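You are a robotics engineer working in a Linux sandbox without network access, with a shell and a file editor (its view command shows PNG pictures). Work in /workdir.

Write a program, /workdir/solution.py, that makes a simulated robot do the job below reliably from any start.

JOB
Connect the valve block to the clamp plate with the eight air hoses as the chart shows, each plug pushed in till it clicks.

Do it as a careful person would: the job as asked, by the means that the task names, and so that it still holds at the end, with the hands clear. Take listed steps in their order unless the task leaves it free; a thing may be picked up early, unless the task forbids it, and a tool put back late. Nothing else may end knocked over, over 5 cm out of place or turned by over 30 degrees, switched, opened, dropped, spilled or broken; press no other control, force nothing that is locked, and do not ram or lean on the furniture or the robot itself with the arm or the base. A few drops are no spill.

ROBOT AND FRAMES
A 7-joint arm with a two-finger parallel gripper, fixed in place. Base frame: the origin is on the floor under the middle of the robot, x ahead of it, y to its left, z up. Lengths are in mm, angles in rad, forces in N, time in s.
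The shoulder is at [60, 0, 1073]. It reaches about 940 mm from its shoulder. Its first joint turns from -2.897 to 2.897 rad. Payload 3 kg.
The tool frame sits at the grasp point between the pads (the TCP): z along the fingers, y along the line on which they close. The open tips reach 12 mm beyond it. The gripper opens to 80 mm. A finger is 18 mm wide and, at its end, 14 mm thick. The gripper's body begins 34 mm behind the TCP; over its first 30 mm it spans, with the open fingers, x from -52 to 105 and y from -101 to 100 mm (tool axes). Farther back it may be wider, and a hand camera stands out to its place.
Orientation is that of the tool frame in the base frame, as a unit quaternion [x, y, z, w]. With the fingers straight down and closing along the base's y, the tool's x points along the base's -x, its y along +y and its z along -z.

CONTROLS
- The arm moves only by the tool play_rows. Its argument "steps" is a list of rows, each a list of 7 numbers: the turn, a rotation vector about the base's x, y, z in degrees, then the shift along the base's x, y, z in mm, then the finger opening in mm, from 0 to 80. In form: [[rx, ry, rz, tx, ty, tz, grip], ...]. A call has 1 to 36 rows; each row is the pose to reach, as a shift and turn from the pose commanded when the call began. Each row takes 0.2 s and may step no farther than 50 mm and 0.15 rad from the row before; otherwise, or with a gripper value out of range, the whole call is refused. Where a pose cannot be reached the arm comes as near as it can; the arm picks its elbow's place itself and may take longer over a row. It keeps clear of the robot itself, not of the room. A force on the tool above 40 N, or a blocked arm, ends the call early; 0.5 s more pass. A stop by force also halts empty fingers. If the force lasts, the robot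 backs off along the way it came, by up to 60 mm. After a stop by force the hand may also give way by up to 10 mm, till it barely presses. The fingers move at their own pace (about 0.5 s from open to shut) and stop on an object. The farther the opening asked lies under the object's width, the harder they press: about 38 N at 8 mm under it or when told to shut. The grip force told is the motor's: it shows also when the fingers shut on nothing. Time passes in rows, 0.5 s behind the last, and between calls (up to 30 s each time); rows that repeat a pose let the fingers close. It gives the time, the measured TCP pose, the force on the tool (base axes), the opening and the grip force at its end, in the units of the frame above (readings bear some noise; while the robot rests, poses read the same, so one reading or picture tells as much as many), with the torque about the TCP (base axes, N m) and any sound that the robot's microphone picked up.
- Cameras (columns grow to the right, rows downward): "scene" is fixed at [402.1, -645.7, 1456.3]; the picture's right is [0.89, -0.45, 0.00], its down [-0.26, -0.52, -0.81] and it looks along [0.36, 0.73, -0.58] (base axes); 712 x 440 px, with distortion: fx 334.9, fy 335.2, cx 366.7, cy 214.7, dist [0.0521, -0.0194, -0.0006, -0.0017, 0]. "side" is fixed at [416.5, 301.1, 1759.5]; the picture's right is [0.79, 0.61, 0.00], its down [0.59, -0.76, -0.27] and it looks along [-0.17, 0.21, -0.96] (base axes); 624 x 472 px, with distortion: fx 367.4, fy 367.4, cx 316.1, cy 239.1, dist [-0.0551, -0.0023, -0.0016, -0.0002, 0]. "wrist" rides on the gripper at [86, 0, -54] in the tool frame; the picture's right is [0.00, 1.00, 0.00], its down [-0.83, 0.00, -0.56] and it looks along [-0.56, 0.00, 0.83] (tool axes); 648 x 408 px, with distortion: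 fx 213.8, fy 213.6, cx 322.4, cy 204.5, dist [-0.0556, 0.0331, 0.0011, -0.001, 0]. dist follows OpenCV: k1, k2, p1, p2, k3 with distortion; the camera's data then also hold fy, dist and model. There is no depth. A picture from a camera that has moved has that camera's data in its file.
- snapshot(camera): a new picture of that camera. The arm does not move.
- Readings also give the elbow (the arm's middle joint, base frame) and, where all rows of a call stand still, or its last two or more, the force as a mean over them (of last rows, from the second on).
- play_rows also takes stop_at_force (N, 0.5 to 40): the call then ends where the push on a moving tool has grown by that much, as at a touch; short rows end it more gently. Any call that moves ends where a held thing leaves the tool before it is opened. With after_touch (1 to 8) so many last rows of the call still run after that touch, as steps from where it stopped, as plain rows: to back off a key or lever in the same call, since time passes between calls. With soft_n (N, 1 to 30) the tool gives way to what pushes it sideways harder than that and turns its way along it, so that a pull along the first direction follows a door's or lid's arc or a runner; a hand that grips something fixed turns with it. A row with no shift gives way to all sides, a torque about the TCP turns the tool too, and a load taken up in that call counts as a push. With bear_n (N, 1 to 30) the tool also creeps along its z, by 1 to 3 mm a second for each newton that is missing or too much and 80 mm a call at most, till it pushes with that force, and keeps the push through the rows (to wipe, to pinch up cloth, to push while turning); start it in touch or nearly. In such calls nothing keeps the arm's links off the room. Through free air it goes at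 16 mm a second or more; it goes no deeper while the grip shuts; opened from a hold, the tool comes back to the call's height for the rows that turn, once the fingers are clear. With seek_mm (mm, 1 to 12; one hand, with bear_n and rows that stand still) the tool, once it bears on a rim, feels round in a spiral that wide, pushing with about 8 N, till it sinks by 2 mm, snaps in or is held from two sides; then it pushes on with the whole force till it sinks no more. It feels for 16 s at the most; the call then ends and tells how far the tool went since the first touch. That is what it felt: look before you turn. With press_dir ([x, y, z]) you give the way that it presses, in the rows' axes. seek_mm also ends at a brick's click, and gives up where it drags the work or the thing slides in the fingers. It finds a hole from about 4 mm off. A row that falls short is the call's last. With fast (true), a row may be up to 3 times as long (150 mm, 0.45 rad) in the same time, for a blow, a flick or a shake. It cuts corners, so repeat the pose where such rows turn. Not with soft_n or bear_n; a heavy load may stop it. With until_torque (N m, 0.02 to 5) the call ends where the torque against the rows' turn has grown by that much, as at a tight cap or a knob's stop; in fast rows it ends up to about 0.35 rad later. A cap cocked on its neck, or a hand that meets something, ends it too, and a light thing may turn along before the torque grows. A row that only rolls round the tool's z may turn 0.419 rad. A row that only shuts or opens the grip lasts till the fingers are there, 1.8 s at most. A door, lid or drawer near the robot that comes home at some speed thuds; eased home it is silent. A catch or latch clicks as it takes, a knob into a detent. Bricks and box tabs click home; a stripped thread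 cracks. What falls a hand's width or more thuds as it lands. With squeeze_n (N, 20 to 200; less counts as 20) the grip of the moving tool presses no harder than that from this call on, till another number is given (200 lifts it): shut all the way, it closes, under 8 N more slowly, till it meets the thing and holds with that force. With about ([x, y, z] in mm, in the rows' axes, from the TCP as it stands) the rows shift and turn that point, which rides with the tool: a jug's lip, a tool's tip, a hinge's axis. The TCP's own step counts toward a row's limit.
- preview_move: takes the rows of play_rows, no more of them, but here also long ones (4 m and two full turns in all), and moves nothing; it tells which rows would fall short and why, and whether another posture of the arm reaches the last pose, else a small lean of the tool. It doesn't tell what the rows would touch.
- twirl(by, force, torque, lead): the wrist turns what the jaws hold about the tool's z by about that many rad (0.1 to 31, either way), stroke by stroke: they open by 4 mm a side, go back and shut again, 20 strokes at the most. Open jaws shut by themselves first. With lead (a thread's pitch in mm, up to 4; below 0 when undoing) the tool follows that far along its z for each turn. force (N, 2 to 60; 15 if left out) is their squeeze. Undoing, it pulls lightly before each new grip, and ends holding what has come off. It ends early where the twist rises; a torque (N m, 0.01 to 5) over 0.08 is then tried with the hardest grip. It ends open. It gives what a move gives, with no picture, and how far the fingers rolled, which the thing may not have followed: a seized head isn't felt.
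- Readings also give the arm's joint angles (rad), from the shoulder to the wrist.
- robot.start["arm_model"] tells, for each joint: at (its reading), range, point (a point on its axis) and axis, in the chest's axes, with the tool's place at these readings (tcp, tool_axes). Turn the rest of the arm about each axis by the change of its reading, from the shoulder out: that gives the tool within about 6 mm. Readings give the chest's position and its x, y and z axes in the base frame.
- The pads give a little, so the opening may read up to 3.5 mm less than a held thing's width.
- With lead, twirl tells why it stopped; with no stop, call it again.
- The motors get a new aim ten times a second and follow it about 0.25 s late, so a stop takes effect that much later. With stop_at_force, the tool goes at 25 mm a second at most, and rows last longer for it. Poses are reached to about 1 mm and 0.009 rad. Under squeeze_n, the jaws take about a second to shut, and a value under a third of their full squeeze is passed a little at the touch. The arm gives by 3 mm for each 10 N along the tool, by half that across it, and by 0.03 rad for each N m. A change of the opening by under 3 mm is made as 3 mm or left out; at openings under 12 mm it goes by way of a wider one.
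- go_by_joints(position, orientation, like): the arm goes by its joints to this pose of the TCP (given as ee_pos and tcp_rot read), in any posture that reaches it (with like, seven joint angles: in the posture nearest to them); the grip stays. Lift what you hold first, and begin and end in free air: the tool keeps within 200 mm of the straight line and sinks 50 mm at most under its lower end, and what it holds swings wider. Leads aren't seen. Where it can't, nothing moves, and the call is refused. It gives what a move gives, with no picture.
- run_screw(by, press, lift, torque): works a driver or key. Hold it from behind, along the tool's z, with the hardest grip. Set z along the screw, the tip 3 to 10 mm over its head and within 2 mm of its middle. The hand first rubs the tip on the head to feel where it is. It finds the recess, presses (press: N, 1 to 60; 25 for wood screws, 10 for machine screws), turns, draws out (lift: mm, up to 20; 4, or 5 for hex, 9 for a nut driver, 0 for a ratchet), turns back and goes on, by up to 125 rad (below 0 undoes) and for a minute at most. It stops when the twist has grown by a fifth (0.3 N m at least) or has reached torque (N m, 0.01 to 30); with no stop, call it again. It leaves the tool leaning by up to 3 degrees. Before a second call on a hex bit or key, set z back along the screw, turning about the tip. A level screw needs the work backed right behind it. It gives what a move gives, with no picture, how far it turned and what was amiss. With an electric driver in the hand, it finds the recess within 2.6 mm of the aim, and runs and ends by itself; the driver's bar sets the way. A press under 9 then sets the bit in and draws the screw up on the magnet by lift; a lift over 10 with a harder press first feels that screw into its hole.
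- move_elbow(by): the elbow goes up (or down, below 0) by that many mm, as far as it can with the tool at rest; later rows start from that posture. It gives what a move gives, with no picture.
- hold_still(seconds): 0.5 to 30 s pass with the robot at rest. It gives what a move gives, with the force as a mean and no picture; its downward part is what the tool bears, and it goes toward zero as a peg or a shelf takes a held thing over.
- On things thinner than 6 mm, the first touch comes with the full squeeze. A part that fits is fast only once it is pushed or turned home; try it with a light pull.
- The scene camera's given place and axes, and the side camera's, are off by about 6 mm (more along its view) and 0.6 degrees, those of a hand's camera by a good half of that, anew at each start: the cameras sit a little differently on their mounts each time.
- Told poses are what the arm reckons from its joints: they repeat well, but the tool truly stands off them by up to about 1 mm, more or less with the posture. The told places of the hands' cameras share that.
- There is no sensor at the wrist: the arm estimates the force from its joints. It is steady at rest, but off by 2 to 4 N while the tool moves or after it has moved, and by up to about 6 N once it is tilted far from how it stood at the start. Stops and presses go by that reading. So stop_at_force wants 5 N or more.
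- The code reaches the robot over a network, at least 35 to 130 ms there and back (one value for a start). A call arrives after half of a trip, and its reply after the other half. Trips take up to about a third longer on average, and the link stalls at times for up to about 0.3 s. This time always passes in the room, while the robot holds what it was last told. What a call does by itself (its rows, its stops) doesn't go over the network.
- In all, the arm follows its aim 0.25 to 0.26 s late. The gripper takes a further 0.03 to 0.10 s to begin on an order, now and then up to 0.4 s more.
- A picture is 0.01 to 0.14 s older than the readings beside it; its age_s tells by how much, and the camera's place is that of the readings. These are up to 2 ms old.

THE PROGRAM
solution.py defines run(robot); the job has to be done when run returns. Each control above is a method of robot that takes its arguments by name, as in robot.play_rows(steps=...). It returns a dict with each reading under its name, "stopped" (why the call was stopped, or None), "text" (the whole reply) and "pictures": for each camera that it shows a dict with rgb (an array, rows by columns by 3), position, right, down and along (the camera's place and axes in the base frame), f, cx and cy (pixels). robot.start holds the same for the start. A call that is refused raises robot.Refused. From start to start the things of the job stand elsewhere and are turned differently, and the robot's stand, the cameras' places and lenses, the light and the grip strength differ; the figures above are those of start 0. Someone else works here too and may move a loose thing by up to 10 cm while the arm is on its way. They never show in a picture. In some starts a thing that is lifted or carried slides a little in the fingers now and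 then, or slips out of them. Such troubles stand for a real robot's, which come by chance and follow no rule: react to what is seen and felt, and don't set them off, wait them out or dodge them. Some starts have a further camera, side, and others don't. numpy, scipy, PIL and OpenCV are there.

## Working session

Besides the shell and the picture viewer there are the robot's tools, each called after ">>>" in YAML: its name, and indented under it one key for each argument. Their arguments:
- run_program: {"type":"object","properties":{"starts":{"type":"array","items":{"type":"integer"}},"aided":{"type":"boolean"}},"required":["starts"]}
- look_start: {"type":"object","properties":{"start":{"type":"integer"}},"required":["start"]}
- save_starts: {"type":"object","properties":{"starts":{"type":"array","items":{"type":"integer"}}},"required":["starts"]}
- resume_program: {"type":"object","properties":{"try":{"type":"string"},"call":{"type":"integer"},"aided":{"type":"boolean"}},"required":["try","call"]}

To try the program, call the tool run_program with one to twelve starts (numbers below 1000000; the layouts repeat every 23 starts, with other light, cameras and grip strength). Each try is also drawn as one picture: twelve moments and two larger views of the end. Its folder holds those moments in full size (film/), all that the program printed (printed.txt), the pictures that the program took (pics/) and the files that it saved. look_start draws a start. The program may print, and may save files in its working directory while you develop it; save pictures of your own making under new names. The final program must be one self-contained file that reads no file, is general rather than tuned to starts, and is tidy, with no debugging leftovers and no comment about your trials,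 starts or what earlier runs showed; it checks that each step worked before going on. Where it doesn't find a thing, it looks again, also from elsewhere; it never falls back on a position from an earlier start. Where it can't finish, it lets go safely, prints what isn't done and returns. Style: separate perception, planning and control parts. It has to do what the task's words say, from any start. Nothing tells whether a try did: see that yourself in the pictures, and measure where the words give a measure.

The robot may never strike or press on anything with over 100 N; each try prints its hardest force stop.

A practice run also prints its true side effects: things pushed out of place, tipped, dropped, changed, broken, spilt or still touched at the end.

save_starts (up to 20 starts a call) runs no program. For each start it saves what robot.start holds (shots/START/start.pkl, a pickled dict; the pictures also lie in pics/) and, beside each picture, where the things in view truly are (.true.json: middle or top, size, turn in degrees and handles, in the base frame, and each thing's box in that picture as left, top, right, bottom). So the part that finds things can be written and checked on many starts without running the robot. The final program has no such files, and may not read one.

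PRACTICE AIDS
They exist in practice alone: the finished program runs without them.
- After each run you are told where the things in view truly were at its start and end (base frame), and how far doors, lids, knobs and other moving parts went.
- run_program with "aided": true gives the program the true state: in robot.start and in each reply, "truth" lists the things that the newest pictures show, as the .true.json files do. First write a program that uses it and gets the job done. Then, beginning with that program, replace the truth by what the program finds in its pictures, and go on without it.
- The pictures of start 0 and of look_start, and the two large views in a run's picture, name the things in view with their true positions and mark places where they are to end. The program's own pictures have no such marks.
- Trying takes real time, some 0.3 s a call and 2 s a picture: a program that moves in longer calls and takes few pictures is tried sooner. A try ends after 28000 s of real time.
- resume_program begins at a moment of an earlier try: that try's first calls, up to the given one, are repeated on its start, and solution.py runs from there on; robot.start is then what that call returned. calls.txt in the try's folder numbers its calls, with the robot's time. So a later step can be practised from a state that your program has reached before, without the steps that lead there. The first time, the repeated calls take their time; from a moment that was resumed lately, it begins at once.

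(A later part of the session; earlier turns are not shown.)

```bash
cd /workdir && cat src/50_hand.py src/55_plan.py
```

```text
# ======================================================================================
# Planning: where the hand can go
# ======================================================================================

TIP_REACH = 12.0           # the finger tips reach this far beyond the TCP
FINGER_HALF_WIDTH = 9.0
FINGER_THICKNESS = 13.0
CAMERA_IN_TOOL = np.array([86.0, 0.0, -54.0])


@dataclass
class Pose:
    """A pose of the tool. With no pitch and roll the fingers point straight down and close
    across the direction yaw, with the camera behind them. Pitch leans the hand backward,
    roll leans it to the right."""
    place: np.ndarray
    yaw: float
    pitch: float = 0.0
    roll: float = 0.0

    def __post_init__(self):
        self.place = np.array(self.place, float)

    @property
    def rotation(self):
        return turn("z", self.yaw) * turn("x", self.roll) * turn("y", 180.0 - self.pitch)

    def shifted(self, offset):
        return replace(self, place=self.place + offset)

    def at_height(self, z):
        return replace(self, place=np.r_[self.place[:2], z])

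    def between(self, other, share):
        return Pose(*(a + (b - a) * share for a, b in zip(vars(self).values(), vars(other).values())))


def camera_pose(place, yaw, pitch):
    """The pose of the tool that puts its camera at a place."""
    pose = Pose(place, yaw, pitch)
    return pose.shifted(-pose.rotation.apply(CAMERA_IN_TOOL))


# The underside of the gripper's body and of its camera, in the tool frame.
HAND_POINTS = np.array([[x, y, -34.0] for x in (-32, -16, 0, 16, 32) for y in np.linspace(-101, 101, 21)]
                       + [[x, y, -42.0] for x in (-52, 75, 105) for y in (-16, 16)])


def finger_corners(opening):
    half = opening / 2 + FINGER_THICKNESS
    return np.array([[x, y, z] for x in (-FINGER_HALF_WIDTH, FINGER_HALF_WIDTH) for y in (-half, half)
                     for z in (TIP_REACH, -30.0)])


def tip_drop(pose, opening):
    """How far the lowest corner of the fingers lies under the TCP."""
    return -pose.rotation.apply(finger_corners(opening))[:, 2].min()


class Bench:
    """The two blocks, the ports that hold a plug, and the arm's shoulder.

    A port is a pair: block number, place in its row.
    """

    def __init__(self, blocks, shoulder):
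        self.blocks, self.shoulder, self.leans = blocks, shoulder, {}
        self.seated = set()

    def seated_plug(self, port, short_by=0.0):
        block = self.blocks[port[0]]
        return Plug(port_colour(port[1]), block.port(port[1]) - block.inward * (COLLAR_END + short_by), block.yaw + 90)

    def stretch(self, pose):
        """Distance from the shoulder to the wrist; the straight arm spans 719."""
        along = pose.rotation.apply([0, 0, 1])
        flange = pose.place - 207.0 * along - self.shoulder
        return float(np.hypot(flange @ along, np.linalg.norm(np.cross(flange, along)) - 88.0))

    def reaches(self, pose, limit=708.0):
        twist = wrapped(pose.yaw - yaw_of(pose.place - self.shoulder) - 45.0)
        return 212.0 < self.stretch(pose) < limit and abs(twist) < 150.0

    def floor(self, points, margin):
        """The height of the blocks under the points."""
        floor = np.zeros(len(points))
        for block, fittings in zip(self.blocks, FITTINGS_HEIGHT):
            over = block.covers(points, margin)
            floor[over] = np.where(block.local(points[over])[:, 1] > FITTINGS_FRONT - margin, fittings, BLOCK_HEIGHT)
        return floor

    def headroom(self, pose):
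        """How far the gripper's body stays over the blocks, and over plugs lying on the table."""
        points = pose.place + pose.rotation.apply(HAND_POINTS)
        return float((points[:, 2] - np.maximum(self.floor(points, 4.0), 2 * SLEEVE_RADIUS)).min())

    def fingers_clear(self, pose, opening, margin=1.0):
        """Whether the fingers stay off the blocks and off the plugs that are in them."""
        corners = pose.place + pose.rotation.apply(finger_corners(opening))
        floor = self.floor(corners, margin)
        if np.any((floor > 0) & (corners[:, 2] < floor + margin)):
            return False
        for port in self.seated:
            local = pose.rotation.inv().apply(self.seated_plug(port).at(np.arange(-24.0, 19.0, 6.0)) - pose.place)
            reach = np.array([FINGER_HALF_WIDTH, opening / 2 + FINGER_THICKNESS]) + SLEEVE_RADIUS + margin
            if np.any(np.all(np.abs(local[:, :2]) < reach, axis=1) & (local[:, 2] < TIP_REACH + SLEEVE_RADIUS)):
                return False
        return True

    def allows(self, pose, opening):
        return self.reaches(pose) and self.headroom(pose) > 2.5 and self.fingers_clear(pose, opening)

    def lean_at(self, port):
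        """The least pitch and roll with which the arm reaches a port."""
        plug = self.seated_plug(port)

        def cost(lean):
            pose = Pose(plug.at(1.0), plug.yaw, *lean)
            pose = pose.shifted(pose.rotation.apply([0, 0, -8.0]))
            return (lean[0] + 1.2 * abs(lean[1]) + 0.06 * max(self.stretch(pose) - 696.0, 0) ** 2
                    + 10.0 * max(-self.headroom(pose), 0))

        if port not in self.leans:
            self.leans[port] = min(itertools.product(np.arange(0.0, 20.1, 2.0), np.arange(-20.0, 20.1, 2.0)), key=cost)
        return self.leans[port]

    def view_from_above(self, plug):
        """A pose from which the camera looks down on a plug."""
        poses = [camera_pose(np.r_[plug.at(-back)[:2], height], plug.yaw + swing, pitch)
                 for swing in (0, 45, -45, 180) for height in (170.0, 195.0)
                 for pitch, back in ((-15, 25.0), (-5, 35.0), (5, 55.0))]
        return next((pose for pose in poses if self.reaches(pose, 700.0) and self.fingers_clear(pose, 50.0, 15.0)),
                    poses[3])


# ======================================================================================
# Planning: grasps and the order of the work
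# ======================================================================================

WORK_AREA = (-60.0, 690.0, -285.0, -50.0)      # where a plug may be laid: x from, x to, y from, y to
NARROWEST_GAP = 11.5       # a finger rolls a neighbour aside to get into a gap this narrow
EASY_GAP = 16.0
SHALLOWEST_HOLD = 9.7      # a sleeve's axis may lie this far beyond the TCP
OVER_HOSES = 9.5           # finger tips at this height pass over hoses but still push a sleeve


@dataclass
class Grasp:
    """Where the open fingers go down, and the station on the plug or hose that they take.

    With a sidestep, they first stop over the hoses and push the plug to these offsets to its left.
    """
    pose: Pose
    opening: float
    station: float
    width: float
    cost: float
    sidestep: tuple = ()


def grasp_at(bench, place, yaw, radius, gaps, pitch, station):
    """The best grasp of a round thing at a given pitch, or None."""
    if min(gaps) < NARROWEST_GAP:
        return None
    play = np.clip((np.asarray(gaps) - FINGER_THICKNESS) / 2 - 0.3, -0.3, 4.5)
    opening = max(2 * radius + play.sum(), 12.0)
    for roll in (0.0, 3.0, -3.0, 6.0, -6.0, 9.0, -9.0):
        pose = Pose(place, yaw, pitch, roll)
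        upward = -pose.rotation.apply([0, 0, 1])
        depth = max((tip_drop(pose, opening) + 0.8 - place[2]) / upward[2], TIP_REACH - radius + 1.0)
        pose = pose.shifted(upward * depth + heading(yaw + 90) * (play[0] - play[1]) / 2)
        if depth < (SHALLOWEST_HOLD if radius > 5 else 10.5) and bench.allows(pose, opening):
            return Grasp(pose, opening, station, 2 * radius, abs(roll) + max(17.0 - min(gaps), 0.0))
    return None


def sidestep_grasps(bench, around, pitch, station):
    """Grasps that first push the sleeve away from a hose beside it, or plough that hose aside."""
    plug, gaps = around.plug, around.gaps(station)
    wide = np.minimum(around.gaps(station, over_hoses=True), EASY_GAP)
    grasp = grasp_at(bench, plug.at(station), plug.yaw, SLEEVE_RADIUS, wide, pitch, station)
    if grasp is None or min(gaps) >= 13.0 or around.is_crossed(station - 10.0, station + 10.0):
        return []
    grasps = []
    for side, (ahead, behind) in ((1, gaps), (-1, gaps[::-1])):
        end = EASY_GAP + 2.0 - behind if behind < 13.0 else 0.0
        farthest = end if ahead - end >= EASY_GAP - 2.0 else end + EASY_GAP + 4.0
        poses = [grasp.pose.shifted(heading(plug.yaw + 90) * side * offset) for offset in (farthest, end)]
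        if farthest and bench.allows(poses[0].shifted([0, 0, 8.0]), grasp.opening) and bench.allows(poses[1], grasp.opening):
            grasps.append(replace(grasp, cost=grasp.cost + 5.0 + 0.2 * farthest, sidestep=(side * farthest, side * end)))
    return grasps


def plan_grasp(bench, around, port):
    """A grasp of the sleeve with which the plug can go straight into the port, or None."""
    plug = around.plug
    pitch = bench.lean_at(port)[0] + plug.pitch
    grasps = []
    for station, more in itertools.product((0.0, -4.0, 4.0, -7.0), (0.0, 6.0)):
        grasps.append(grasp_at(bench, plug.at(station), plug.yaw, SLEEVE_RADIUS, around.gaps(station), pitch + more, station))
        grasps += sidestep_grasps(bench, around, pitch + more, station)
    return min(filter(None, grasps), default=None,
               key=lambda grasp: grasp.cost + 0.4 * abs(grasp.station) + 0.5 * (grasp.pose.pitch - pitch))


def plan_pinches(bench, around):
    """Grasps anywhere on the plug or the hose near it, the best first."""
    grasps = []
    for station in np.r_[0.0, 8.0, 16.0, -8.0, np.arange(-26.0, around.stations[-1] + 10.0, -6.0)]:
        (place, yaw, radius), gaps = around.at(station), around.gaps(station)
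        for flip, pitch in ((0, 0.0), (0, 8.0), (180, 0.0), (180, -8.0)):
            grasp = grasp_at(bench, place, yaw + flip, radius, gaps[::-1] if flip else gaps, pitch, station)
            if grasp:
                grasps.append(replace(grasp, cost=grasp.cost + 0.1 * abs(station) + 0.02 * flip))
                break
    return sorted(grasps, key=lambda grasp: grasp.cost)


def plan_rest(bench, view, plug, hose, port):
    """A clear place near the plug from which it can be taken to its port."""
    own = cKDTree(np.vstack([hose.course[:, :2], plug.at(np.arange(TAIL_END, PIN_END, 3.0))[:, :2]]))
    grid = level_grid(np.arange(-120.0, 760.0, 2.0), np.arange(-330.0, 0.0, 2.0), 5.0)
    others = grid[clutter([view], grid)][:, :2]
    others = others[own.query(others)[0] > 8.0]
    others = others[np.linalg.norm(others - plug.at(4.0)[:2], axis=1) > 14.0]
    pitch = bench.lean_at(port)[0]
    rests = []
    for along, across in itertools.product(np.arange(-100.0, 101.0, 20.0), np.arange(-120.0, 121.0, 8.0)):
        place = np.r_[(plug.place + heading(plug.yaw) * along + heading(plug.yaw + 90) * across)[:2], SLEEVE_RADIUS]
        if not (WORK_AREA[0] < place[0] < WORK_AREA[1] and WORK_AREA[2] < place[1] < WORK_AREA[3]):
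            continue
        root = bench.seated_plug(hose.port).at(-55.0) if hose.port else hose.course_from(plug)[-1]
        if hose.port and np.linalg.norm(place - root) > max(430.0, np.linalg.norm(plug.place - root) - 5.0):
            continue
        yaw = plug.yaw + 0.6 * wrapped(yaw_of(place - hose.course_from(plug)[30]) - plug.yaw)
        local = np.abs((others - place[:2]) @ np.array([heading(yaw), heading(yaw + 90)])[:, :2].T - [6.0, 0.0])
        crowd = np.clip(33.0 - local[:, 1], 0, 8) * np.clip(30.0 - local[:, 0], 0, 8) / 64.0
        rests.append((0.5 * min(crowd.sum(), 60.0) + 0.05 * crowd.sum() + 0.1 * np.hypot(along, across),
                      Plug(plug.colour, place, yaw)))
    for _, rest in sorted(rests, key=lambda rest: rest[0]):
        if np.linalg.norm(rest.place - plug.place) > 12.0 and all(
                grasp_at(bench, rest.place + [0, nearer, 0], rest.yaw, SLEEVE_RADIUS, (30, 30), pitch, 0.0)
                for nearer in (0.0, 6.0)):
            return rest
    return None


def plan_rake(bench, around):
    """Start and end of a stroke of the shut fingers that draws a plug away from the blocks."""
    strokes = []
    for station in np.arange(4.0, around.stations[-1] + 10.0, -6.0):
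        span = np.abs(around.stations - station) <= 14.0
        place = around.at(station)[0]
        behind = (around.points[span, 1] + around.radii[span]).max()
        for pitch in (12.0, 18.0):
            start = Pose([place[0], behind + 12.0, 0.0], 90.0, pitch)
            start = start.at_height(tip_drop(start, 0.0) + 1.0)
            while start.place[1] > behind and not bench.allows(start, 0.0):
                start = start.shifted([0, -1.0, 0])
            if bench.allows(start, 0.0):
                squeeze = max(behind + 8.0 - start.place[1], 0.0)
                strokes.append((0.08 * abs(station) + 2.0 * squeeze, start, behind))
                break
    if not strokes:
        return None
    _, start, behind = min(strokes, key=lambda stroke: stroke[0])
    return start, start.shifted([0, behind + 8.0 - start.place[1] - max(around.plug.place[1] + 66.0, 25.0), 0])


def links_of(chart):
    """The pairs of ports to join, in the best order: wide, shallow loops go in first, so that
    the loops don't come to lie on the hoses that are still to be picked up."""
    links = [((0, 2 * valve + k), (1, 2 * clamp + k)) for valve, clamp in enumerate(chart) for k in (0, 1)]
    return sorted(links, key=lambda link: link[0][1] - link[1][1])


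def choose_task(bench, links, hoses, trouble):
    """The hose, the plug and the port to work on next; trouble(hose, plug, port) rates a choice."""
    tasks, seated = [], bench.seated
    for hose in hoses:
        if hose.port:
            port = next(link[1 - link.index(hose.port)] for link in links if hose.port in link)
            tasks.append((trouble(hose, hose.plugs[0], port) - 150.0, hose, hose.plugs[0], port))
            continue
        rank, link = next((rank, link) for rank, link in enumerate(links)
                          if port_colour(link[0][1]) == hose.colour and not seated & set(link))
        waiting = sum(not set(earlier) <= seated for earlier in links[:rank])
        ends = sorted((hose.course[0], hose.course[-1]), key=lambda end: end[0])
        for plug in hose.plugs:
            side = int(plug.at(TAIL_END)[0] > np.mean(ends, axis=0)[0])
            slack = abs(np.linalg.norm(bench.seated_plug(link[side]).at(-50.0) - ends[1 - side]) - 440.0)
            cost = (-hose.course[:, 1].mean() * 0.5 + 6.0 * waiting + 0.03 * slack + 40.0 * hose.doubt
                    + trouble(hose, plug, link[side]))
            tasks.append((cost, hose, plug, link[side]))
    return min(tasks, key=lambda task: task[0])[1:] if tasks else None
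```

```bash
cd /workdir && cat src/40_plugs.py src/45_hoses.py
```

```text
# ======================================================================================
# Perception: plugs
# ======================================================================================

@dataclass
class Plug:
    """The middle of a plug's sleeve, the way its pin points, and how well it was seen (0 to 1)."""
    colour: str
    place: np.ndarray
    yaw: float
    pitch: float = 0.0
    match: float = 0.0

    @property
    def axis(self):
        return heading(self.yaw, self.pitch)

    def at(self, along):
        return self.place + np.multiply.outer(along, self.axis)

    def shifted(self, offset):
        return replace(self, place=self.place + offset)

    def seen_at_height(self, view, z):
        """The plug moved along a view's line of sight to another height."""
        sight = self.place - view.position
        return self.shifted(sight * (z - self.place[2]) / sight[2])


# A plug from back to front: start, end, radius, and whether that part is coloured or brass.
PLUG_PARTS = [(-40.0, TAIL_END, HOSE_RADIUS, 1, 0), (TAIL_END, -14.0, 3.4, 0, 1), (-14.0, -SLEEVE_HALF, 4.3, 0, 1),
              (-SLEEVE_HALF, -8.5, 6.15, 1, 0), (-8.5, 9.45, 7.45, 1, 0), (9.45, 13.5, 6.9, 0, 1),
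              (13.5, 17.9, 6.3, 0, 1), (17.9, PIN_END, 3.0, 0, 0)]
PATCH_ALONG, PATCH_ACROSS = np.meshgrid(np.arange(-32.0, 34.1), np.arange(-12.0, 12.1))


def plug_patch(plug, view):
    """A grid of points in the plane through the plug's axis that faces the camera."""
    across = unit(np.cross(plug.axis, plug.place - view.position))
    return plug.at(PATCH_ALONG) + PATCH_ACROSS[..., None] * across


def plug_maps(plug, view):
    return view.tint[plug.colour], view.tint[BRASS if plug.colour == YELLOW else YELLOW]


def expected_patches(plug, view):
    """How the patch should look in the plug's two maps, and how much each cell counts."""
    coloured, brass, body = np.zeros((3,) + PATCH_ALONG.shape)
    sight = plug.place - view.position
    lengthwise = sight @ plug.axis
    sideways = max(np.linalg.norm(np.cross(sight, plug.axis)), 0.3 * abs(lengthwise))
    for start, end, radius, is_coloured, is_brass in PLUG_PARTS[::-1 if lengthwise > 0 else 1]:
        bulge = np.sqrt(np.maximum(radius ** 2 - PATCH_ACROSS ** 2, 0)) / sideways
        inside = np.minimum(PATCH_ALONG - start + bulge * abs(lengthwise + start),
                            end - PATCH_ALONG + bulge * abs(lengthwise + end))
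        cover = np.clip(inside + 0.5, 0, 1) * np.clip(radius - np.abs(PATCH_ACROSS) + 0.5, 0, 1)
        coloured += cover * (max(is_coloured, is_brass * (plug.colour == YELLOW)) - coloured)
        brass += cover * (0.75 * is_brass - brass)
        body = np.maximum(body, cover)
    blur = 0.3 + 0.9 * np.linalg.norm(sight) / view.focal[0]
    expected = [cv2.GaussianBlur(patch, (0, 0), blur) for patch in (coloured, brass)]
    if plug.colour == BLUE:        # blue and brass cancel where they blur into each other
        expected = np.maximum([expected[0] - 2.5 * expected[1], expected[1] - 0.4 * expected[0]], 0)
    near = np.clip(3 * cv2.GaussianBlur(body, (0, 0), 1.5 + blur), 0, 1)
    return np.array(expected), np.array([near, 0.8 * cv2.GaussianBlur(body, (0, 0), blur)])


def seen_patches(plug, view):
    points = plug_patch(plug, view)
    return np.array([view.sample(image, points) for image in plug_maps(plug, view)])


def plug_match(plug, view, model=None):
    """Correlation of what is seen with what is expected."""
    expected, weights = model or expected_patches(plug, view)
    a, b = (weights * (patch - np.average(patch, axis=(1, 2), weights=weights ** 2)[:, None, None])
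            for patch in (expected, seen_patches(plug, view)))
    ab, aa, bb = np.sum([a * b, a * a, b * b], axis=(2, 3))
    return float(np.mean(ab / np.sqrt(aa * (bb + 2.0))))


def fit_plug(plug, views, leeway=(20.0, 20.0, 0.01, 20.0, 0.01), rounds=2):
    """The pose that best explains the views.

    leeway tells how far the truth may be from the given plug: along it, across it, upward,
    in yaw and in pitch.
    """
    views = [view for view in views if view.shows(plug.at([TAIL_END, COLLAR_END])).all()]
    if not views:
        return replace(plug, match=0.0)
    leeway = np.array(leeway)
    free = np.flatnonzero(leeway > 0.05)
    level = np.array([heading(plug.yaw), heading(plug.yaw + 90), [0, 0, 1]])

    def moved(x):
        return replace(plug, place=plug.place + x[:3] @ level, yaw=plug.yaw + x[3], pitch=plug.pitch + x[4])

    def misfit(x):
        return np.concatenate([(weights * (seen_patches(moved(x), view) - expected)).ravel()
                               for view, (expected, weights) in zip(views, models)])

    x = np.zeros(5)
    for _ in range(rounds):
        models = [expected_patches(moved(x), view) for view in views]
        for _ in range(5):
            errors = misfit(x)
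            slopes = np.array([misfit(x + step) - misfit(x - step) for step in 0.5 * np.eye(5)[free]])
            trusted = slopes / (1 + (errors / 0.4) ** 2)
            stiffness = 1.0 / leeway[free] ** 2
            step = np.linalg.solve(trusted @ slopes.T + np.diag(stiffness + 0.01),
                                   -trusted @ errors - stiffness * x[free])
            x[free] += np.clip(step, -4, 4)
            if np.abs(step).max() < 0.05:
                break
    found = moved(x)
    return replace(found, match=float(np.mean([plug_match(found, view) for view in views])))


def level_grid(xs, ys, z):
    x, y = np.meshgrid(xs, ys)
    return np.dstack([x, y, np.full_like(x, z)])


def find_plugs(views, grid, wanted=None):
    """The plugs that lie within a grid of 1 mm cells; the first view leads the search."""
    view = views[0]
    found = []
    for colour in [wanted] if wanted else [BLUE, YELLOW]:
        mask = (view.sample(view.tint[colour], grid) > 0.55).astype(np.uint8)
        depth = cv2.GaussianBlur(cv2.distanceTransform(mask, cv2.DIST_L2, 5), (0, 0), 1.5)
        peaks = np.argwhere((depth == ndimage.maximum_filter(depth, 7)) & (depth > 3.9) & (depth < 14))
        seeds = []
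        for point in sorted(map(tuple, peaks), key=lambda peak: -depth[peak]):
            if all(np.linalg.norm(grid[point] - seed) > 8 for seed in seeds):
                seeds.append(grid[point])
        for seed in seeds[:40]:
            guesses = []
            for yaw in np.arange(0.0, 360.0, 18.0):
                plug = Plug(colour, seed, yaw)
                model = expected_patches(plug, view)
                for shift in (-9.0, -4.5, 0.0, 4.5):
                    guess = replace(plug, place=plug.at(shift))
                    guesses.append(replace(guess, match=plug_match(guess, view, model)))
            best = max(guesses, key=lambda guess: guess.match)
            if best.match > 0.35:
                found.append(fit_plug(best, views))
    distinct = []
    for plug in sorted(found, key=lambda plug: -plug.match):
        if all(plug.colour != other.colour or np.linalg.norm(plug.at(4.0) - other.at(4.0)) > 12 for other in distinct):
            distinct.append(plug)
    return distinct


def find_again(guess, overview, close):
    """The plug of an overview as a close view shows it, at the height where the two agree, or None."""
    ticks = np.arange(-36.0, 36.0)
    grid = level_grid(guess.place[0] + ticks, guess.place[1] + ticks, guess.place[2])
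    options = []
    for seen in find_plugs([close], grid, guess.colour) + [fit_plug(guess, [close])]:
        if seen.match > 0.55 and abs(wrapped(seen.yaw - guess.yaw)) < 35.0:
            for z in (SLEEVE_RADIUS, 15.0, 25.0):
                lifted = seen.seen_at_height(close, z)
                miss = np.linalg.norm(lifted.place - guess.seen_at_height(overview, z).place)
                options.append((miss + 0.2 * z - 10.0 * seen.match, miss, lifted))
    _, miss, plug = min(options, key=lambda option: option[0], default=(0.0, np.inf, None))
    return plug if miss < 12.0 else None


def measure_plug(plug, above, oblique):
    """The full pose of a plug that was found in the view from above."""
    guesses = [replace(plug.seen_at_height(above, z), pitch=pitch)
               for z in np.arange(SLEEVE_RADIUS, 34.0, 3.0) for pitch in (0.0, -12.0, 12.0)]
    guess = max(guesses, key=lambda guess: plug_match(guess, oblique))
    plug = fit_plug(guess, [above, oblique], (10.0, 10.0, 8.0, 10.0, 15.0), rounds=3)
    if plug.place[2] < SLEEVE_RADIUS + 2.2 and abs(plug.pitch) < 2.0:
        return replace(plug.seen_at_height(above, SLEEVE_RADIUS), pitch=0.0)
    return plug.seen_at_height(above, max(plug.place[2] - 0.5, SLEEVE_RADIUS))


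# ======================================================================================
# Perception: which plugs share a hose
# ======================================================================================

TRACE_STEPS = 79
TRACE_STEP = HOSE_LENGTH / TRACE_STEPS
TRACE_SLACK = 5            # steps by which a hose may seem longer or shorter than it is


class Trace:
    """All likely courses of the hose that leaves a plug, found by a beam search in one view."""

    def __init__(self, plug, view, steps=TRACE_STEPS + TRACE_SLACK):
        own = cv2.GaussianBlur(view.tint[plug.colour], (0, 0), 0.8)
        other = view.tint[YELLOW if plug.colour == BLUE else BLUE]
        lack = np.clip(1 - 1.1 * own, 0, 1) * (1 - 0.7 * ndimage.maximum_filter(other, 5))
        bends = np.radians([-14.0, -6.0, 0.0, 6.0, 14.0])
        tail = plug.at(TAIL_END)
        points, angles, costs = tail[None], np.radians([plug.yaw + 180.0]), np.zeros(1)
        self.layers = [(points, angles, costs, np.zeros(1, int))]
        for step in range(1, steps + 1):
            parents = np.repeat(np.arange(len(costs)), len(bends))
            bend = np.tile(bends, len(costs))
            angles = angles[parents] + bend
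            points = points[parents] + TRACE_STEP * np.c_[np.cos(angles), np.sin(angles), 0 * angles]
            points[:, 2] = HOSE_RADIUS + (tail[2] - HOSE_RADIUS) * np.exp(-(step * TRACE_STEP / 80.0) ** 2)
            gaps = np.where(view.shows(points), view.sample(lack, points[None])[0], 0.6)
            costs = costs[parents] + gaps + (bend / np.radians(20.0)) ** 2
            order = np.argsort(costs)
            cells = np.round(np.c_[points[order, :2] / [2.5, 2.5], angles[order] / np.radians(7.0)]) @ [1e6, 1e3, 1]
            keep = order[np.sort(np.unique(cells, return_index=True)[1])[:1500]]
            points, angles, costs = points[keep], angles[keep], costs[keep]
            self.layers.append((points, angles, costs, parents[keep]))

    def course(self, step, index):
        points = []
        for layer in self.layers[step::-1]:
            points.append(layer[0][index])
            index = layer[3][index]
        return np.array(points[::-1])

    def toward(self, plug):
        """Cost and course of the best way to another plug."""
        options = []
        for step in range(TRACE_STEPS - TRACE_SLACK, TRACE_STEPS + TRACE_SLACK + 1):
            points, angles, costs, _ = self.layers[step]
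            miss = np.linalg.norm(points[:, :2] - plug.at(TAIL_END)[:2], axis=1)
            total = (costs + (miss / 5.0) ** 2 + (wrapped(np.degrees(angles) - plug.yaw) / 20.0) ** 2
                     + 0.25 * (step - TRACE_STEPS) ** 2)
            options.append((total.min(), step, total.argmin()))
        cost, step, index = min(options)
        return cost, self.course(step, index)

    def open_ended(self):
        """Cost and course of the first half of the hose, wherever it goes on to."""
        return 2 * self.layers[TRACE_STEPS // 2][2][0], self.course(TRACE_STEPS // 2, 0)


@dataclass
class Hose:
    """A hose that is not fully connected: its loose plugs that are in view, and the port
    that holds its other plug, if any. The course begins at the first loose plug."""
    colour: str
    plugs: list
    course: np.ndarray
    port: tuple = None
    doubt: float = 0.0

    def course_from(self, plug):
        return self.course if plug is self.plugs[0] else self.course[::-1]


def former_hose(plug, hoses):
    """The hose of an earlier survey that had a plug just where this one lies."""
    for hose in hoses:
        for old in hose.plugs:
            if (old.colour == plug.colour and np.linalg.norm((old.place - plug.place)[:2]) < 7
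                    and abs(wrapped(old.yaw - plug.yaw)) < 15):
                return hose
    return None


def pair_plugs(view, plugs, anchors, count, earlier):
    """Sorts plugs of one colour into count hoses.

    anchors maps each port that holds one end of a hose to the plug in it. A hose whose plugs
    are hidden is left out.
    """
    traces = [Trace(plug, view) for plug in plugs]
    owners = [former_hose(plug, earlier) for plug in plugs]
    surprise = [60.0 * max(0.0, 0.76 - plug.match) for plug in plugs]
    options = []
    for i, plug in enumerate(plugs):
        cost, course = traces[i].open_ended()
        options.append((cost + surprise[i] + 25.0, {i}, Hose(plug.colour, [plug], course)))
        for j in range(i):
            cost, course = traces[i].toward(plugs[j])
            cost = min(cost, traces[j].toward(plug)[0] + 5.0)
            torn = owners[i] is not None and owners[j] is not None and owners[i] is not owners[j]
            options.append((cost + surprise[i] + surprise[j] + 10.0 * torn, {i, j},
                            Hose(plug.colour, [plug, plugs[j]], course)))
    for port, seated in anchors.items():
        trace = Trace(seated, view)
        for i, plug in enumerate(plugs):
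            cost, course = trace.toward(plug)
            torn = owners[i] is not None and owners[i].port != port
            options.append((min(cost, 50.0) + surprise[i] + 10.0 * torn, {i, port},
                            Hose(plug.colour, [plug], course[::-1] if cost < 50 else traces[i].open_ended()[1], port)))
    missing = 70.0
    options = sorted((option for option in options if option[0] < missing), key=lambda option: option[0])

    def choices(start, used, loose):
        yield []
        for k in range(start, len(options)):
            _, ends, hose = options[k]
            if not ends & used and (hose.port or loose):
                for rest in choices(k + 1, used | ends, loose - (hose.port is None)):
                    yield [options[k]] + rest

    def total(choice):
        return sum(cost - missing for cost, _, _ in choice)

    ranked = sorted(choices(0, set(), count - len(anchors)), key=total)
    for _, ends, hose in ranked[0]:
        rival = next(choice for choice in ranked if all(ends != other for _, other, _ in choice))
        hose.doubt = float(np.exp((total(ranked[0]) - total(rival)) / 3.0))
    return [hose for _, _, hose in ranked[0]]


def clutter(views, points):
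    """Whether a hose or plug is seen at the points, by the first view that shows each."""
    taken = np.zeros(points.shape[:2], bool)
    for view in views[::-1]:
        tinted = np.maximum(view.sample(view.tint[BLUE], points), view.sample(view.tint[YELLOW], points)) > 0.45
        taken = np.where(view.shows_openly(points), tinted, taken)
    return taken


class Surroundings:
    """How much room there is on either side of a plug and the hose behind it.

    Stations are counted from the middle of the sleeve toward the pin, so the hose has negative ones.
    """

    def __init__(self, plug, course, views, others):
        self.plug = plug
        line = np.vstack([plug.at([PIN_END + 10.0, TAIL_END]), course[2:]])
        along = PIN_END + 10.0 - np.r_[0, np.cumsum(np.linalg.norm(np.diff(line, axis=0), axis=1))]
        self.stations = np.arange(PIN_END + 10.0, max(along[-1], -200.0), -2.0)
        self.points = np.column_stack([np.interp(-self.stations, -along, column) for column in line.T])
        forward = -ndimage.gaussian_filter1d(self.points, 3.0, axis=0, order=1, mode="nearest")
        self.yaws = np.degrees(np.arctan2(forward[:, 1], forward[:, 0]))
        self.radii = np.where((self.stations > -SLEEVE_HALF - 3) & (self.stations < COLLAR_END + 3),
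                              SLEEVE_RADIUS, np.where(self.stations > TAIL_END - 2, 4.5, HOSE_RADIUS))
        left = unit(np.cross([0, 0, 1], forward))
        offsets = np.arange(-45.0, 45.1, 0.5)
        grid = self.points[:, None] + offsets[:, None] * left[:, None]
        taken = clutter(views, grid)
        bulky = np.zeros_like(taken)
        for other in others:
            for station, radius in ((-5.0, 7.5), (3.0, 7.5), (11.0, 7.5), (21.0, 3.0), (27.0, 3.0)):
                bulky |= np.linalg.norm((grid - other.at(station))[..., :2], axis=-1) < radius
        if plug.place[2] > SLEEVE_RADIUS + 3.0:        # it lies on top: hoses under it aren't in the way
            taken &= (self.stations < TAIL_END)[:, None]
        beside = np.abs(offsets) > self.radii[:, None] + 2.0
        self.room, self.room_over_hoses = (
            np.column_stack([np.where(blocked & beside & (side * offsets > 0), np.abs(offsets), 45.0).min(axis=1)
                             for side in (1, -1)]) for blocked in (taken & (grid[..., 1] < -4.0) | bulky, bulky))

    def at(self, station):
        """Place, direction and radius there."""
        here = np.abs(self.stations - station).argmin()
        return self.points[here], self.yaws[here], self.radii[np.abs(self.stations - station) <= 5.0].max()

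    def gaps(self, station, over_hoses=False):
        """The gaps for a finger on the left and on the right."""
        room = self.room_over_hoses if over_hoses else self.room
        return room[np.abs(self.stations - station) <= 10.0].min(axis=0) - self.at(station)[2]

    def is_crossed(self, start, end):
        """Whether something may lie across between two stations."""
        span = (self.stations >= start) & (self.stations <= end)
        return (self.room[span] - self.radii[span, None]).min(axis=0).max() < 4.0
```

```bash
cd /workdir && cat src/20_blocks.py src/30_chart.py; cat mk.py mkx.py exp_log.py e2.py sm.py lg.py maps.py dev.py; ls; ls tries 2>/dev/null | tail -20
```

```text
# ======================================================================================
# Perception: the two blocks
# ======================================================================================

def port_colour(index):
    return YELLOW if index % 2 else BLUE


@dataclass
class Block:
    """A row of eight ports: the place of the first, and the direction of the row."""
    first: np.ndarray
    yaw: float

    def port(self, index):
        return self.first + heading(self.yaw) * PORT_PITCH * index

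    @property
    def inward(self):
        return heading(self.yaw + 90)

    def local(self, points):
        """Places along the row and into the block, from the first port."""
        return (np.asarray(points)[..., :2] - self.first[:2]) @ np.array([heading(self.yaw), self.inward])[:, :2].T

    def covers(self, points, margin=0.0):
        along, into = np.moveaxis(self.local(points), -1, 0)
        return ((np.abs(along - 3.5 * PORT_PITCH) < 3.5 * PORT_PITCH + BLOCK_MARGIN + margin)
                & (into > -margin) & (into < BLOCK_DEPTH + margin))


def round_blobs(mask):
    """Middles of the compact patches of a mask."""
    count, labels, stats, middles = cv2.connectedComponentsWithStats(mask.astype(np.uint8))
    found = []
    for label in range(1, count):
        left, top, width, height, area = stats[label]
        if 8 <= area <= 3000:
            rows, columns = np.nonzero(labels[top:top + height, left:left + width] == label)
            narrow, wide = np.sqrt(np.linalg.eigvalsh(np.cov(rows, columns)) + 0.1)
            if wide < 4.5 * narrow and area > 0.55 * 4 * np.pi * wide * narrow:
                found.append(middles[label])
    return np.reshape(found, (-1, 2))


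def find_port_rows(view):
    """Rows of alternating blue and yellow discs; their known pitch tells how far off they are."""
    blobs = round_blobs(view.tint[YELLOW] > 0.45)
    if len(blobs) < 3:
        return []
    points = view.on_level(blobs, view.position[2] - 300.0)
    signed = cv2.GaussianBlur(view.tint[YELLOW] - view.tint[BLUE], (0, 0), 1.0)
    signs = np.tile([-1, 1], 4)[:, None]
    rows = []
    for (a, b), second in itertools.product(itertools.permutations(points, 2), (1, 3, 5)):
        step = (b - a) / 2
        pitch = np.linalg.norm(step)
        if not 12 < pitch < 90 or np.cross(step, view.position - a)[2] > 0:
            continue
        ports = a + np.outer(np.arange(8) - second, step)
        misses = np.linalg.norm(ports[1::2, None] - points, axis=2)
        matched = misses.min(axis=1) < 0.25 * pitch
        if matched.sum() < 3:
            continue
        slope, first = np.polyfit(np.arange(1, 8, 2)[matched], points[misses.argmin(axis=1)[matched]], 1)
        ports = first + np.outer(np.arange(8), slope)
        colours = (view.sample(signed, ports[:, None] + np.outer([-0.2, 0.2], slope)) * signs).mean(axis=1)
        if np.sort(colours)[1] > 0.2 and colours.min() > -0.1:
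            scale = PORT_PITCH / np.linalg.norm(slope)
            block = Block(view.position + (first - view.position) * scale, yaw_of(slope))
            rows.append((matched.sum() + colours.mean(), block))
    distinct = []
    for _, block in sorted(rows, key=lambda row: -row[0]):
        if all(np.linalg.norm(block.port(4) - other.port(4)) > 7 * PORT_PITCH for other in distinct):
            distinct.append(block)
    return distinct


def find_blocks(view):
    """The valve block (the light one) and the clamp plate, or None."""
    def lightness(block):
        top = [[block.port(i) + block.inward * depth + [0, 0, BLOCK_HEIGHT - PORT_HEIGHT]
                for i in range(8)] for depth in (5, 15, 25)]
        return np.median(view.sample(view.light, np.array(top)))

    for a, b in itertools.combinations(find_port_rows(view), 2):
        if abs(wrapped(a.yaw - b.yaw)) < 30 and abs(a.first[2] - b.first[2]) < 40:
            return sorted((a, b), key=lightness, reverse=True)
    return None


def locate_ports(view, block, reach):
    """Pixels of the block's port centres, sought within reach of where they are expected."""
    cell, half = 0.5, 16.0
    ticks = np.arange(-half, half + 0.1, cell)
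    radius = np.hypot(*np.meshgrid(ticks, ticks))
    ring = (np.clip(PORT_RADIUS + 0.5 - radius, 0, 1) * np.clip(radius - 3, 0, 1)).astype(np.float32)
    ticks = np.arange(-half - reach, half + reach + 0.1, cell)
    plane = np.array([heading(block.yaw), [0, 0, 1]])
    window = np.stack(np.meshgrid(ticks, ticks), axis=-1) @ plane
    found = {}
    for index in range(8):
        points = block.port(index) + window
        if not view.shows(points).all():
            continue
        fit = cv2.matchTemplate(view.sample(view.tint[port_colour(index)], points), ring, cv2.TM_CCOEFF_NORMED)
        _, best, _, (x, y) = cv2.minMaxLoc(fit)
        if best > 0.8 and 0 < min(x, y) and max(x, y) < len(fit) - 1:
            peak = [x + peak_offset(fit[y, x - 1:x + 2]), y + peak_offset(fit[y - 1:y + 2, x])]
            found[index] = view.project(block.port(index) + (np.array(peak) * cell - reach) @ plane)
    return found


def peak_offset(values):
    before, top, after = values
    return 0.5 * (before - after) / min(before - 2 * top + after, -1e-9)


def calibrate(views, blocks):
    """Fits the blocks (base frame) and the camera's mounting error to all views at once.

    Gives the blocks, the mount, and the smaller of the blocks' counts of well fitting sightings.
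    """
    def unpack(x):
        return [Block(np.r_[x[k:k + 2], x[6]], x[k + 2]) for k in (7, 10)]

    def errors(x, sightings):
        fitted = unpack(x)
        for view in views:
            view.place(Frame(), np.r_[x[:3], np.radians(x[3:6])])
        return [view.project(fitted[b].port(index)) - pixel for view, b, index, pixel in sightings]

    def residuals(x, sightings):
        return np.r_[np.ravel(errors(x, sightings)) / 0.3, x[:3] / 4.0, x[3:6] / 0.4, (x[6:] - start[6:]) / 50.0]

    x = start = np.r_[np.zeros(6), (blocks[0].first[2] + blocks[1].first[2]) / 2,
                      blocks[0].first[:2], blocks[0].yaw, blocks[1].first[:2], blocks[1].yaw]
    for reach in (16, 8, 4):
        errors(x, [])
        sightings = [(view, b, index, pixel) for view in views for b, block in enumerate(unpack(x))
                     for index, pixel in locate_ports(view, block, reach).items()]
        x = least_squares(residuals, x, args=(sightings,), loss="soft_l1").x
    good = [b for (_, b, _, _), error in zip(sightings, errors(x, sightings)) if np.hypot(*error) < 1.0]
    return unpack(x), np.r_[x[:3], np.radians(x[3:6])], min(good.count(0), good.count(1))




# ======================================================================================
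# Perception: the chart
# ======================================================================================

# Strokes of the signs that end the chart's labels, in a box from -1 to 1 (y downward).
CLAMP_SIGNS = [
    [[(-1, 1), (0, -1), (1, 1)], [(-0.7, 0.45), (0.7, 0.45)]],
    [[(-0.9, 0), (0.5, 0), (0.85, -0.5), (0.4, -1), (-0.9, -1), (-0.9, 1), (0.5, 1), (1, 0.5), (0.5, 0)]],
    [[(1, -0.6), (0.3, -1), (-0.5, -0.9), (-1, -0.3), (-1, 0.3), (-0.5, 0.9), (0.3, 1), (1, 0.6)]],
    [[(-0.9, -1), (0.3, -1), (1, -0.4), (1, 0.4), (0.3, 1), (-0.9, 1), (-0.9, -1)]]]
VALVE_SIGNS = [
    [[(-0.8, -0.6), (0.1, -1), (0.1, 1)], [(-0.8, 1), (0.9, 1)]],
    [[(-0.8, -0.6), (-0.3, -1), (0.4, -1), (0.8, -0.5), (0.5, -0.1), (-0.8, 0.8), (-0.8, 1), (0.9, 1)]],
    [[(-0.8, -0.7), (0, -1), (0.7, -0.7), (0.6, -0.2), (-0.1, 0), (0.7, 0.2), (0.8, 0.7), (0, 1), (-0.8, 0.7)]],
    [[(0.5, 1), (0.5, -1), (-0.9, 0.5), (1, 0.5)]]]


def draw_sign(strokes, half_size):
    canvas = np.zeros((64, 56), np.float32)
    lines = [np.int32(np.array(stroke) * half_size + [28, 32]) for stroke in strokes]
    return cv2.GaussianBlur(cv2.polylines(canvas, lines, False, 1.0, 7), (0, 0), 3.0)


def chart_bars(view):
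    """End pixels (valve end first) of the chart's yellow lines, from the top row down."""
    count, labels, stats, _ = cv2.connectedComponentsWithStats((view.tint[YELLOW] > 0.4).astype(np.uint8))
    bars = []
    for label in range(1, count):
        if stats[label, 2] > 35 and stats[label, 3] < 0.25 * stats[label, 2]:
            rows, columns = np.nonzero(labels == label)
            ends = np.array([columns.max() + 0.5, columns.min() - 0.5])
            bars.append(np.c_[ends, np.polyval(np.polyfit(columns, rows, 1), ends)])
    return sorted(bars, key=lambda bar: -bar[0, 1])


def read_chart(view):
    """For each valve the number of its clamp (A is 0), or None if the chart isn't read surely."""
    line_ends = np.array([[x, 36.0 * row] for row in range(4) for x in (0.0, 100.0)])
    for bars in itertools.combinations(chart_bars(view), 4):
        rays = view.rays(np.reshape(bars, (-1, 2))) @ view.axes
        flat = rays[:, :2] / rays[:, 2:]
        plane, _ = cv2.findHomography(line_ends, flat)
        if plane is None or np.abs(cv2.perspectiveTransform(line_ends[None], plane) - flat).max() > 0.012:
            continue

        def read_column(x, signs, half_size):
            fits = np.zeros((4, 4))
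            for row in range(4):
                grid = np.stack(np.meshgrid(x + np.arange(-11, 11, 0.25),
                                            36 * row - 7 + np.arange(-11, 11, 0.25)), axis=-1)
                seen = np.dstack([cv2.perspectiveTransform(grid, plane), np.ones(grid.shape[:2])])
                ink = -view.sample(view.light, seen @ view.axes.T + view.position)
                fits[row] = [cv2.matchTemplate(ink, draw_sign(sign, half_size), cv2.TM_CCOEFF_NORMED).max()
                             for sign in signs]
            order = linear_sum_assignment(-fits)[1]
            sure = fits[range(4), order].min() > 0.8 and (fits.argmax(axis=1) == order).sum() >= 3
            return order if sure else None

        valves, clamps = read_column(-10.0, VALVE_SIGNS, (15, 19)), read_column(165.5, CLAMP_SIGNS, (15, 17))
        if valves is not None and clamps is not None:
            return [int(clamp) for _, clamp in sorted(zip(valves, clamps))]
    return None
import glob,sys
src=''.join(open(f).read() for f in sorted(glob.glob('/workdir/src/*.py')))
for f in sys.argv[1:]: src+='\n\n'+open(f).read()
open('/workdir/solution.py','w').write(src); compile(src,'s','exec'); print(len(src.splitlines()),'lines')
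# mkx.py rundir call exp.py : build a resumable experiment (frame, mount and blocks baked in)
import glob,sys,pickle,re,numpy as np
d,call=sys.argv[1],int(sys.argv[2])
o,y,m=pickle.load(open(d+'/cal.pkl','rb'))
S=sorted(int(re.findall(r'state_(\d+)',f)[0]) for f in glob.glob(d+'/state_*.pkl'))
k=max([s for s in S if s<=call] or S[:1]); st=pickle.load(open(f'{d}/state_{k}.pkl','rb'))
src=''.join(open(f).read() for f in sorted(glob.glob('/workdir/src/*.py')))+'\n\n'+open('exp_log.py').read()
src+=f'''
NC[0]={call}
def resume(robot):
    arm=Arm(robot); arm.frame=Frame(np.array({list(map(float,o))}),{float(y)}); arm.mount=np.array({list(map(float,m))})
    blocks=[Block(np.array(f),y) for f,y in {[(list(map(float,f)),float(y)) for f,y in st['blocks']]}]
    job=Job(arm,Bench(blocks,arm.shoulder),[1,0,3,2]); job.seated.update({sorted(st['seated'])})
    arm.reply=robot.hold_still(seconds=0.5); NC[0]+=1; arm.aim=arm.measured
    arm.opening=0.0 if arm.reply['grip_force']>10 else arm.reply['opening']
    return arm,job
'''
for f in sys.argv[3:]: src+='\n\n'+open(f).read()
open('/workdir/solution.py','w').write(src); compile(src,'s','exec'); print('state',k,sorted(st['seated']))
import time,pickle,os
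np.set_printoptions(suppress=True,precision=1,linewidth=200)
LOG=open('log.txt','w'); T0=time.time(); NC=[0]; NP=[0]; ARM=[None]
def say(*a): print(*a,file=LOG,flush=True)
def fmt(x):
    if isinstance(x,Plug): return f'<{x.colour[0]} {x.place} y{x.yaw:.0f} p{x.pitch:.1f} m{x.match:.2f}>'
    if isinstance(x,Pose): return f'({x.place} y{x.yaw:.1f} p{x.pitch:.1f} r{x.roll:.1f})'
    if isinstance(x,Grasp): return f'Grasp{fmt(x.pose)} o{x.opening:.1f} s{x.station:.0f} c{x.cost:.1f} {np.round(x.sidestep) if x.sidestep else ""}'
    if isinstance(x,Hold): return f'Hold {x.place} p{x.pitch:.1f}'
    if isinstance(x,Hose): return f'Hose[{" ".join(map(fmt,x.plugs))} port {x.port} doubt {x.doubt:.2f}]'
    if isinstance(x,(list,tuple)): return '['+', '.join(map(fmt,x))+']'
    if isinstance(x,(View,Surroundings,Bench)): return '_'
    return str(x)
_SKIP=('t','ee_pos','force','torque','opening','grip_force','stopped','text','tcp_rot','joint angles','elbow','chest position','chest axes','truth','pictures',"joints allow a turn about the tool's z of",'mean force')
_play=Arm.play
def play(self,steps,**o):
    ok=_play(self,steps,**o); r=self.reply; NC[0]+=1; ARM[0]=self
    ex={k:str(v)[:70] for k,v in r.items() if k not in _SKIP and not k.startswith('stopped')}
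    say(f"    #{NC[0]} {r['t']:.0f}s n{len(steps)}",fmt(self.pose),'F',self.frame.rotation.inv().apply(r['force']).round(),'o',r['opening'],r['grip_force'],{k:v for k,v in o.items() if k!='press_dir'} or '',('STOP '+r['stopped'][:110]) if r['stopped'] else '',ex or '')
    return ok
Arm.play=play
_look=Arm.look
def look(self,*p,**o):
    v=_look(self,*p,**o); NC[0]+=1; NP[0]+=1; say(f'    #{NC[0]} pic {NP[0]}'); return v
Arm.look=look
def _wrap(cls,name,pre=True):
    f=getattr(cls,name)
    def g(self,*a,**k):
        if pre: say(f'  > {name}',fmt(a))
        r=f(self,*a,**k); say(f'  < {name}',fmt(r),'' if pre else fmt(a)); return r
    setattr(cls,name,g)
for n in ('examine','take','shift','rake','plug_in','insert'):
    if hasattr(Hand,n): _wrap(Hand,n)
_wrap(Hand,'check_hold',False)
_survey=Job.survey
def survey(self,*a,**k):
    v=_survey(self,*a,**k); say(f'SURVEY call {NC[0]} pic {NP[0]} wall {time.time()-T0:.0f} seated {sorted(self.seated)}')
    pickle.dump((self.arm.frame.origin,self.arm.frame.yaw,self.arm.mount),open('cal.pkl','wb'))
    pickle.dump(dict(blocks=[(b.first,b.yaw) for b in self.bench.blocks],seated=self.seated,shoulder=self.bench.shoulder),open(f'state_{NC[0]}.pkl','wb'))
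    o=np.clip(v.sample(v.rgb,level_grid(np.arange(-160,740,1.),np.arange(60,-360,-1.),4.))*150,0,255).astype(np.uint8)[...,::-1].copy()
    px=lambda p:(int(round(p[0]+160)),int(round(60-p[1])))
    for h,k in zip(self.hoses,[(0,0,255),(0,170,0),(255,0,255),(0,0,0)]*2):
        if h.port or h.doubt>.05 or len(h.plugs)<2: say('  ',fmt(h))
        cv2.polylines(o,[np.array([px(p) for p in h.course])],False,k,1,cv2.LINE_AA)
        for p in h.plugs: cv2.circle(o,px(p.place),4,k,-1)
    cv2.putText(o,f'{NC[0]} n{len(self.seated)}',(5,25),0,.8,(0,0,255),2); cv2.imwrite(f'map_{NC[0]:04d}.jpg',o)
    return v
Job.survey=survey
_choose=choose_task
def choose_task(*a):
    r=_choose(*a); say('TASK',fmt(r[1:]) if r else None); return r
_sur=Job.surroundings
def surroundings(self,plug,guess,course,views):
    r=_sur(self,plug,guess,course,views)
    if len(views)>1: say('  gaps',r.gaps(0),r.gaps(0,True),'crossed',r.is_crossed(-8,30))
    return r
Job.surroundings=surroundings
_work=Job.work
Job.work=lambda self: _work(self,26)
import sys,re
# one line per round
for d in sys.argv[1:]:
    print('==',d); cur=None; out=[]; ins=False
    try: L=open(d+'/log.txt').read().splitlines()
    except Exception as e: print(e); continue
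    for l in L:
        l=re.sub(r' +',' ',l).replace('[ ','[')
        m=re.match(r'SURVEY call (\d+) pic (\d+) .*seated (.*)',l)
        if m: out.append(f"{m[1]}/p{m[2]} n{m[3].count('(')}"); continue
        if not out: continue
        if l.startswith('TASK'):
            m=re.match(r'TASK \[<(\w) \[(\S+) (\S+) .*? y(\S+) .*m(\S+)>, \[(\d), (\d)',l); out[-1]+=f' {m[1]}({float(m[2]):.0f},{float(m[3]):.0f},{m[4]}){m[5][1:]}>{m[6]}{m[7]}' if m else ' none'
        elif l.startswith(' < examine'):
            m=re.match(r' < examine \[<\w \[\S+ \S+ (\S+?) ?\] y\S+ p(\S+) ',l); out[-1]+=' UNSEEN' if not m else (f' z{m[1]}p{m[2]}' if float(m[2]) or float(m[1])>7.6 else '')
        elif l.startswith(' gaps'):
            m=re.match(r' gaps \[(\S+) (\S+?) ?\].*crossed (\w)',l); out[-1]+=f' g{float(m[1]):.0f},{float(m[2]):.0f}'+' X'*(m[3]=='T')
        elif l.startswith(' > take'):
            m=re.search(r' s(\S+) c\S+ ?(\[.*?\])?,',l); out[-1]+=f' s{m[1]}{m[2] or ""}'
        elif l.startswith(' < take F'): out[-1]+=' MISS'
        elif l.startswith(' > shift'): out[-1]+=' shift'
        elif l.startswith(' > rake'): out[-1]+=' rake'
        elif l.startswith(' < check_hold None'): out[-1]+=' NOHOLD'
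        elif l.startswith(' > insert'): ins=0
        elif l.startswith(' < insert'): out[-1]+=f' {"OK" if "True" in l else "FAIL"}{ins-4}'
        elif l.startswith('NOTE'): out[-1]+=' {'+l[5:]+'}'
        elif l.startswith(' #'):
            if 'pic' not in l[:14]: ins+=1
            if 'left the tool' in l: out[-1]+=' SLIP'
            m=re.search(r'limit at (\d+) N',l)
            if m: out[-1]+=f' STOP{m[1]}'
            m=re.search(r"'heard': '([^']*)",l)
            if m and m[1]!='snap': out[-1]+=' ~'+m[1]
            if 'reach' in l: out[-1]+=' REACH'
    print('\n'.join(out))
import sys,re
# usage: lg.py dir [from to] ; compact view
d=sys.argv[1]; full=len(sys.argv)>2
lo,hi=(int(sys.argv[2]),int(sys.argv[3])) if full else (0,10**9)
cur=0
for l in open(d+'/log.txt'):
    l=l.rstrip()
    m=re.match(r'\s+#(\d+)',l)
    if m: cur=int(m.group(1))
    if not lo<=cur<=hi: continue
    l=re.sub(r"\{?'stops so far': '[^']*'\}?,?",'',l)
    l=l.replace('stopped in row','row').replace('it sank and bears again, or is held from two sides','sank').replace('the commanded pose is now the measured one','').replace('(the readings are from after the stop)','')
    l=re.sub(r'; the c[ a-z]*','',l); l=re.sub(r' +',' ',l).replace('[ ','[').replace("'the tool went since the first touch'",'went').replace("'stop_at_force'",'saf').replace("'",'')
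    if full or (m and ('STOP' in l or 'heard' in l or 'bear_n' in l or 'reach' in l)) or (not m and not l.startswith(' > ex') and not l.startswith(' > take') and not l.startswith(' < take True')):
        print(l[:210])
import sys,glob
from mont import mont
# maps.py dir cols scale [idx...]
F=sorted(glob.glob(sys.argv[1]+'/map_*.jpg'))
if len(sys.argv)>4: F=[F[int(k)] for k in sys.argv[4:]]
mont(F,int(sys.argv[2]),'v/m.png',float(sys.argv[3])); print(len(F))
import glob,json,cv2,numpy as np,pickle,time,sys,os
from mont import mont
_src=''.join(open(f).read() for f in sorted(glob.glob('/workdir/src/*.py')))
open('/workdir/built.py','w').write(_src)
from built import *
np.set_printoptions(suppress=True,precision=2,linewidth=170)
def pic(png):
    p=json.load(open(png[:-4]+'.json')); p['rgb']=cv2.imread(png)[...,::-1].copy(); return p
def wrists(d): return sorted(glob.glob(f'{d}/pics/*wrist.png'),key=lambda f:int(os.path.basename(f).split('_')[0]))
def runviews(d):
    o,y,m=pickle.load(open(d+'/cal.pkl','rb')); fr=Frame(o,y)
    F=wrists(d); return F,(lambda k: View(pic(F[k]),fr,m))
def u8(a): return np.clip(a*255,0,255).astype(np.uint8)
def patchpic(p,v):
    e,w=expected_patches(p,v); s=seen_patches(p,v)
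    rows=[u8(v.sample(v.rgb,plug_patch(p,v))*.6)[...,::-1]]+[np.dstack([u8(e[i]),u8(s[i]),u8(s[i])]) for i in (0,1)]
    return cv2.resize(np.hstack(rows),None,fx=8,fy=8,interpolation=cv2.INTER_NEAREST)
ba0.py
built.py
cal.pkl
common.py
dev.py
e1.py
e2.py
e3.py
exp_common.py
exp_head.py
exp_log.py
lg.py
maps.py
mk.py
mkx.py
mont.py
pics
plugs.pkl
runs
shots
sm.py
solution.py
src
src_v1
start0
sv
t_bias.py
t_blocks.py
t_chart.py
t_chart0.py
t_dims.py
t_dims2.py
t_fit.py
t_hold.py
t_hue.py
t_ins.py
t_model.py
t_ortho.py
t_pair.py
t_plan.py
t_plugs.py
t_ports.py
t_reach.py
v
```

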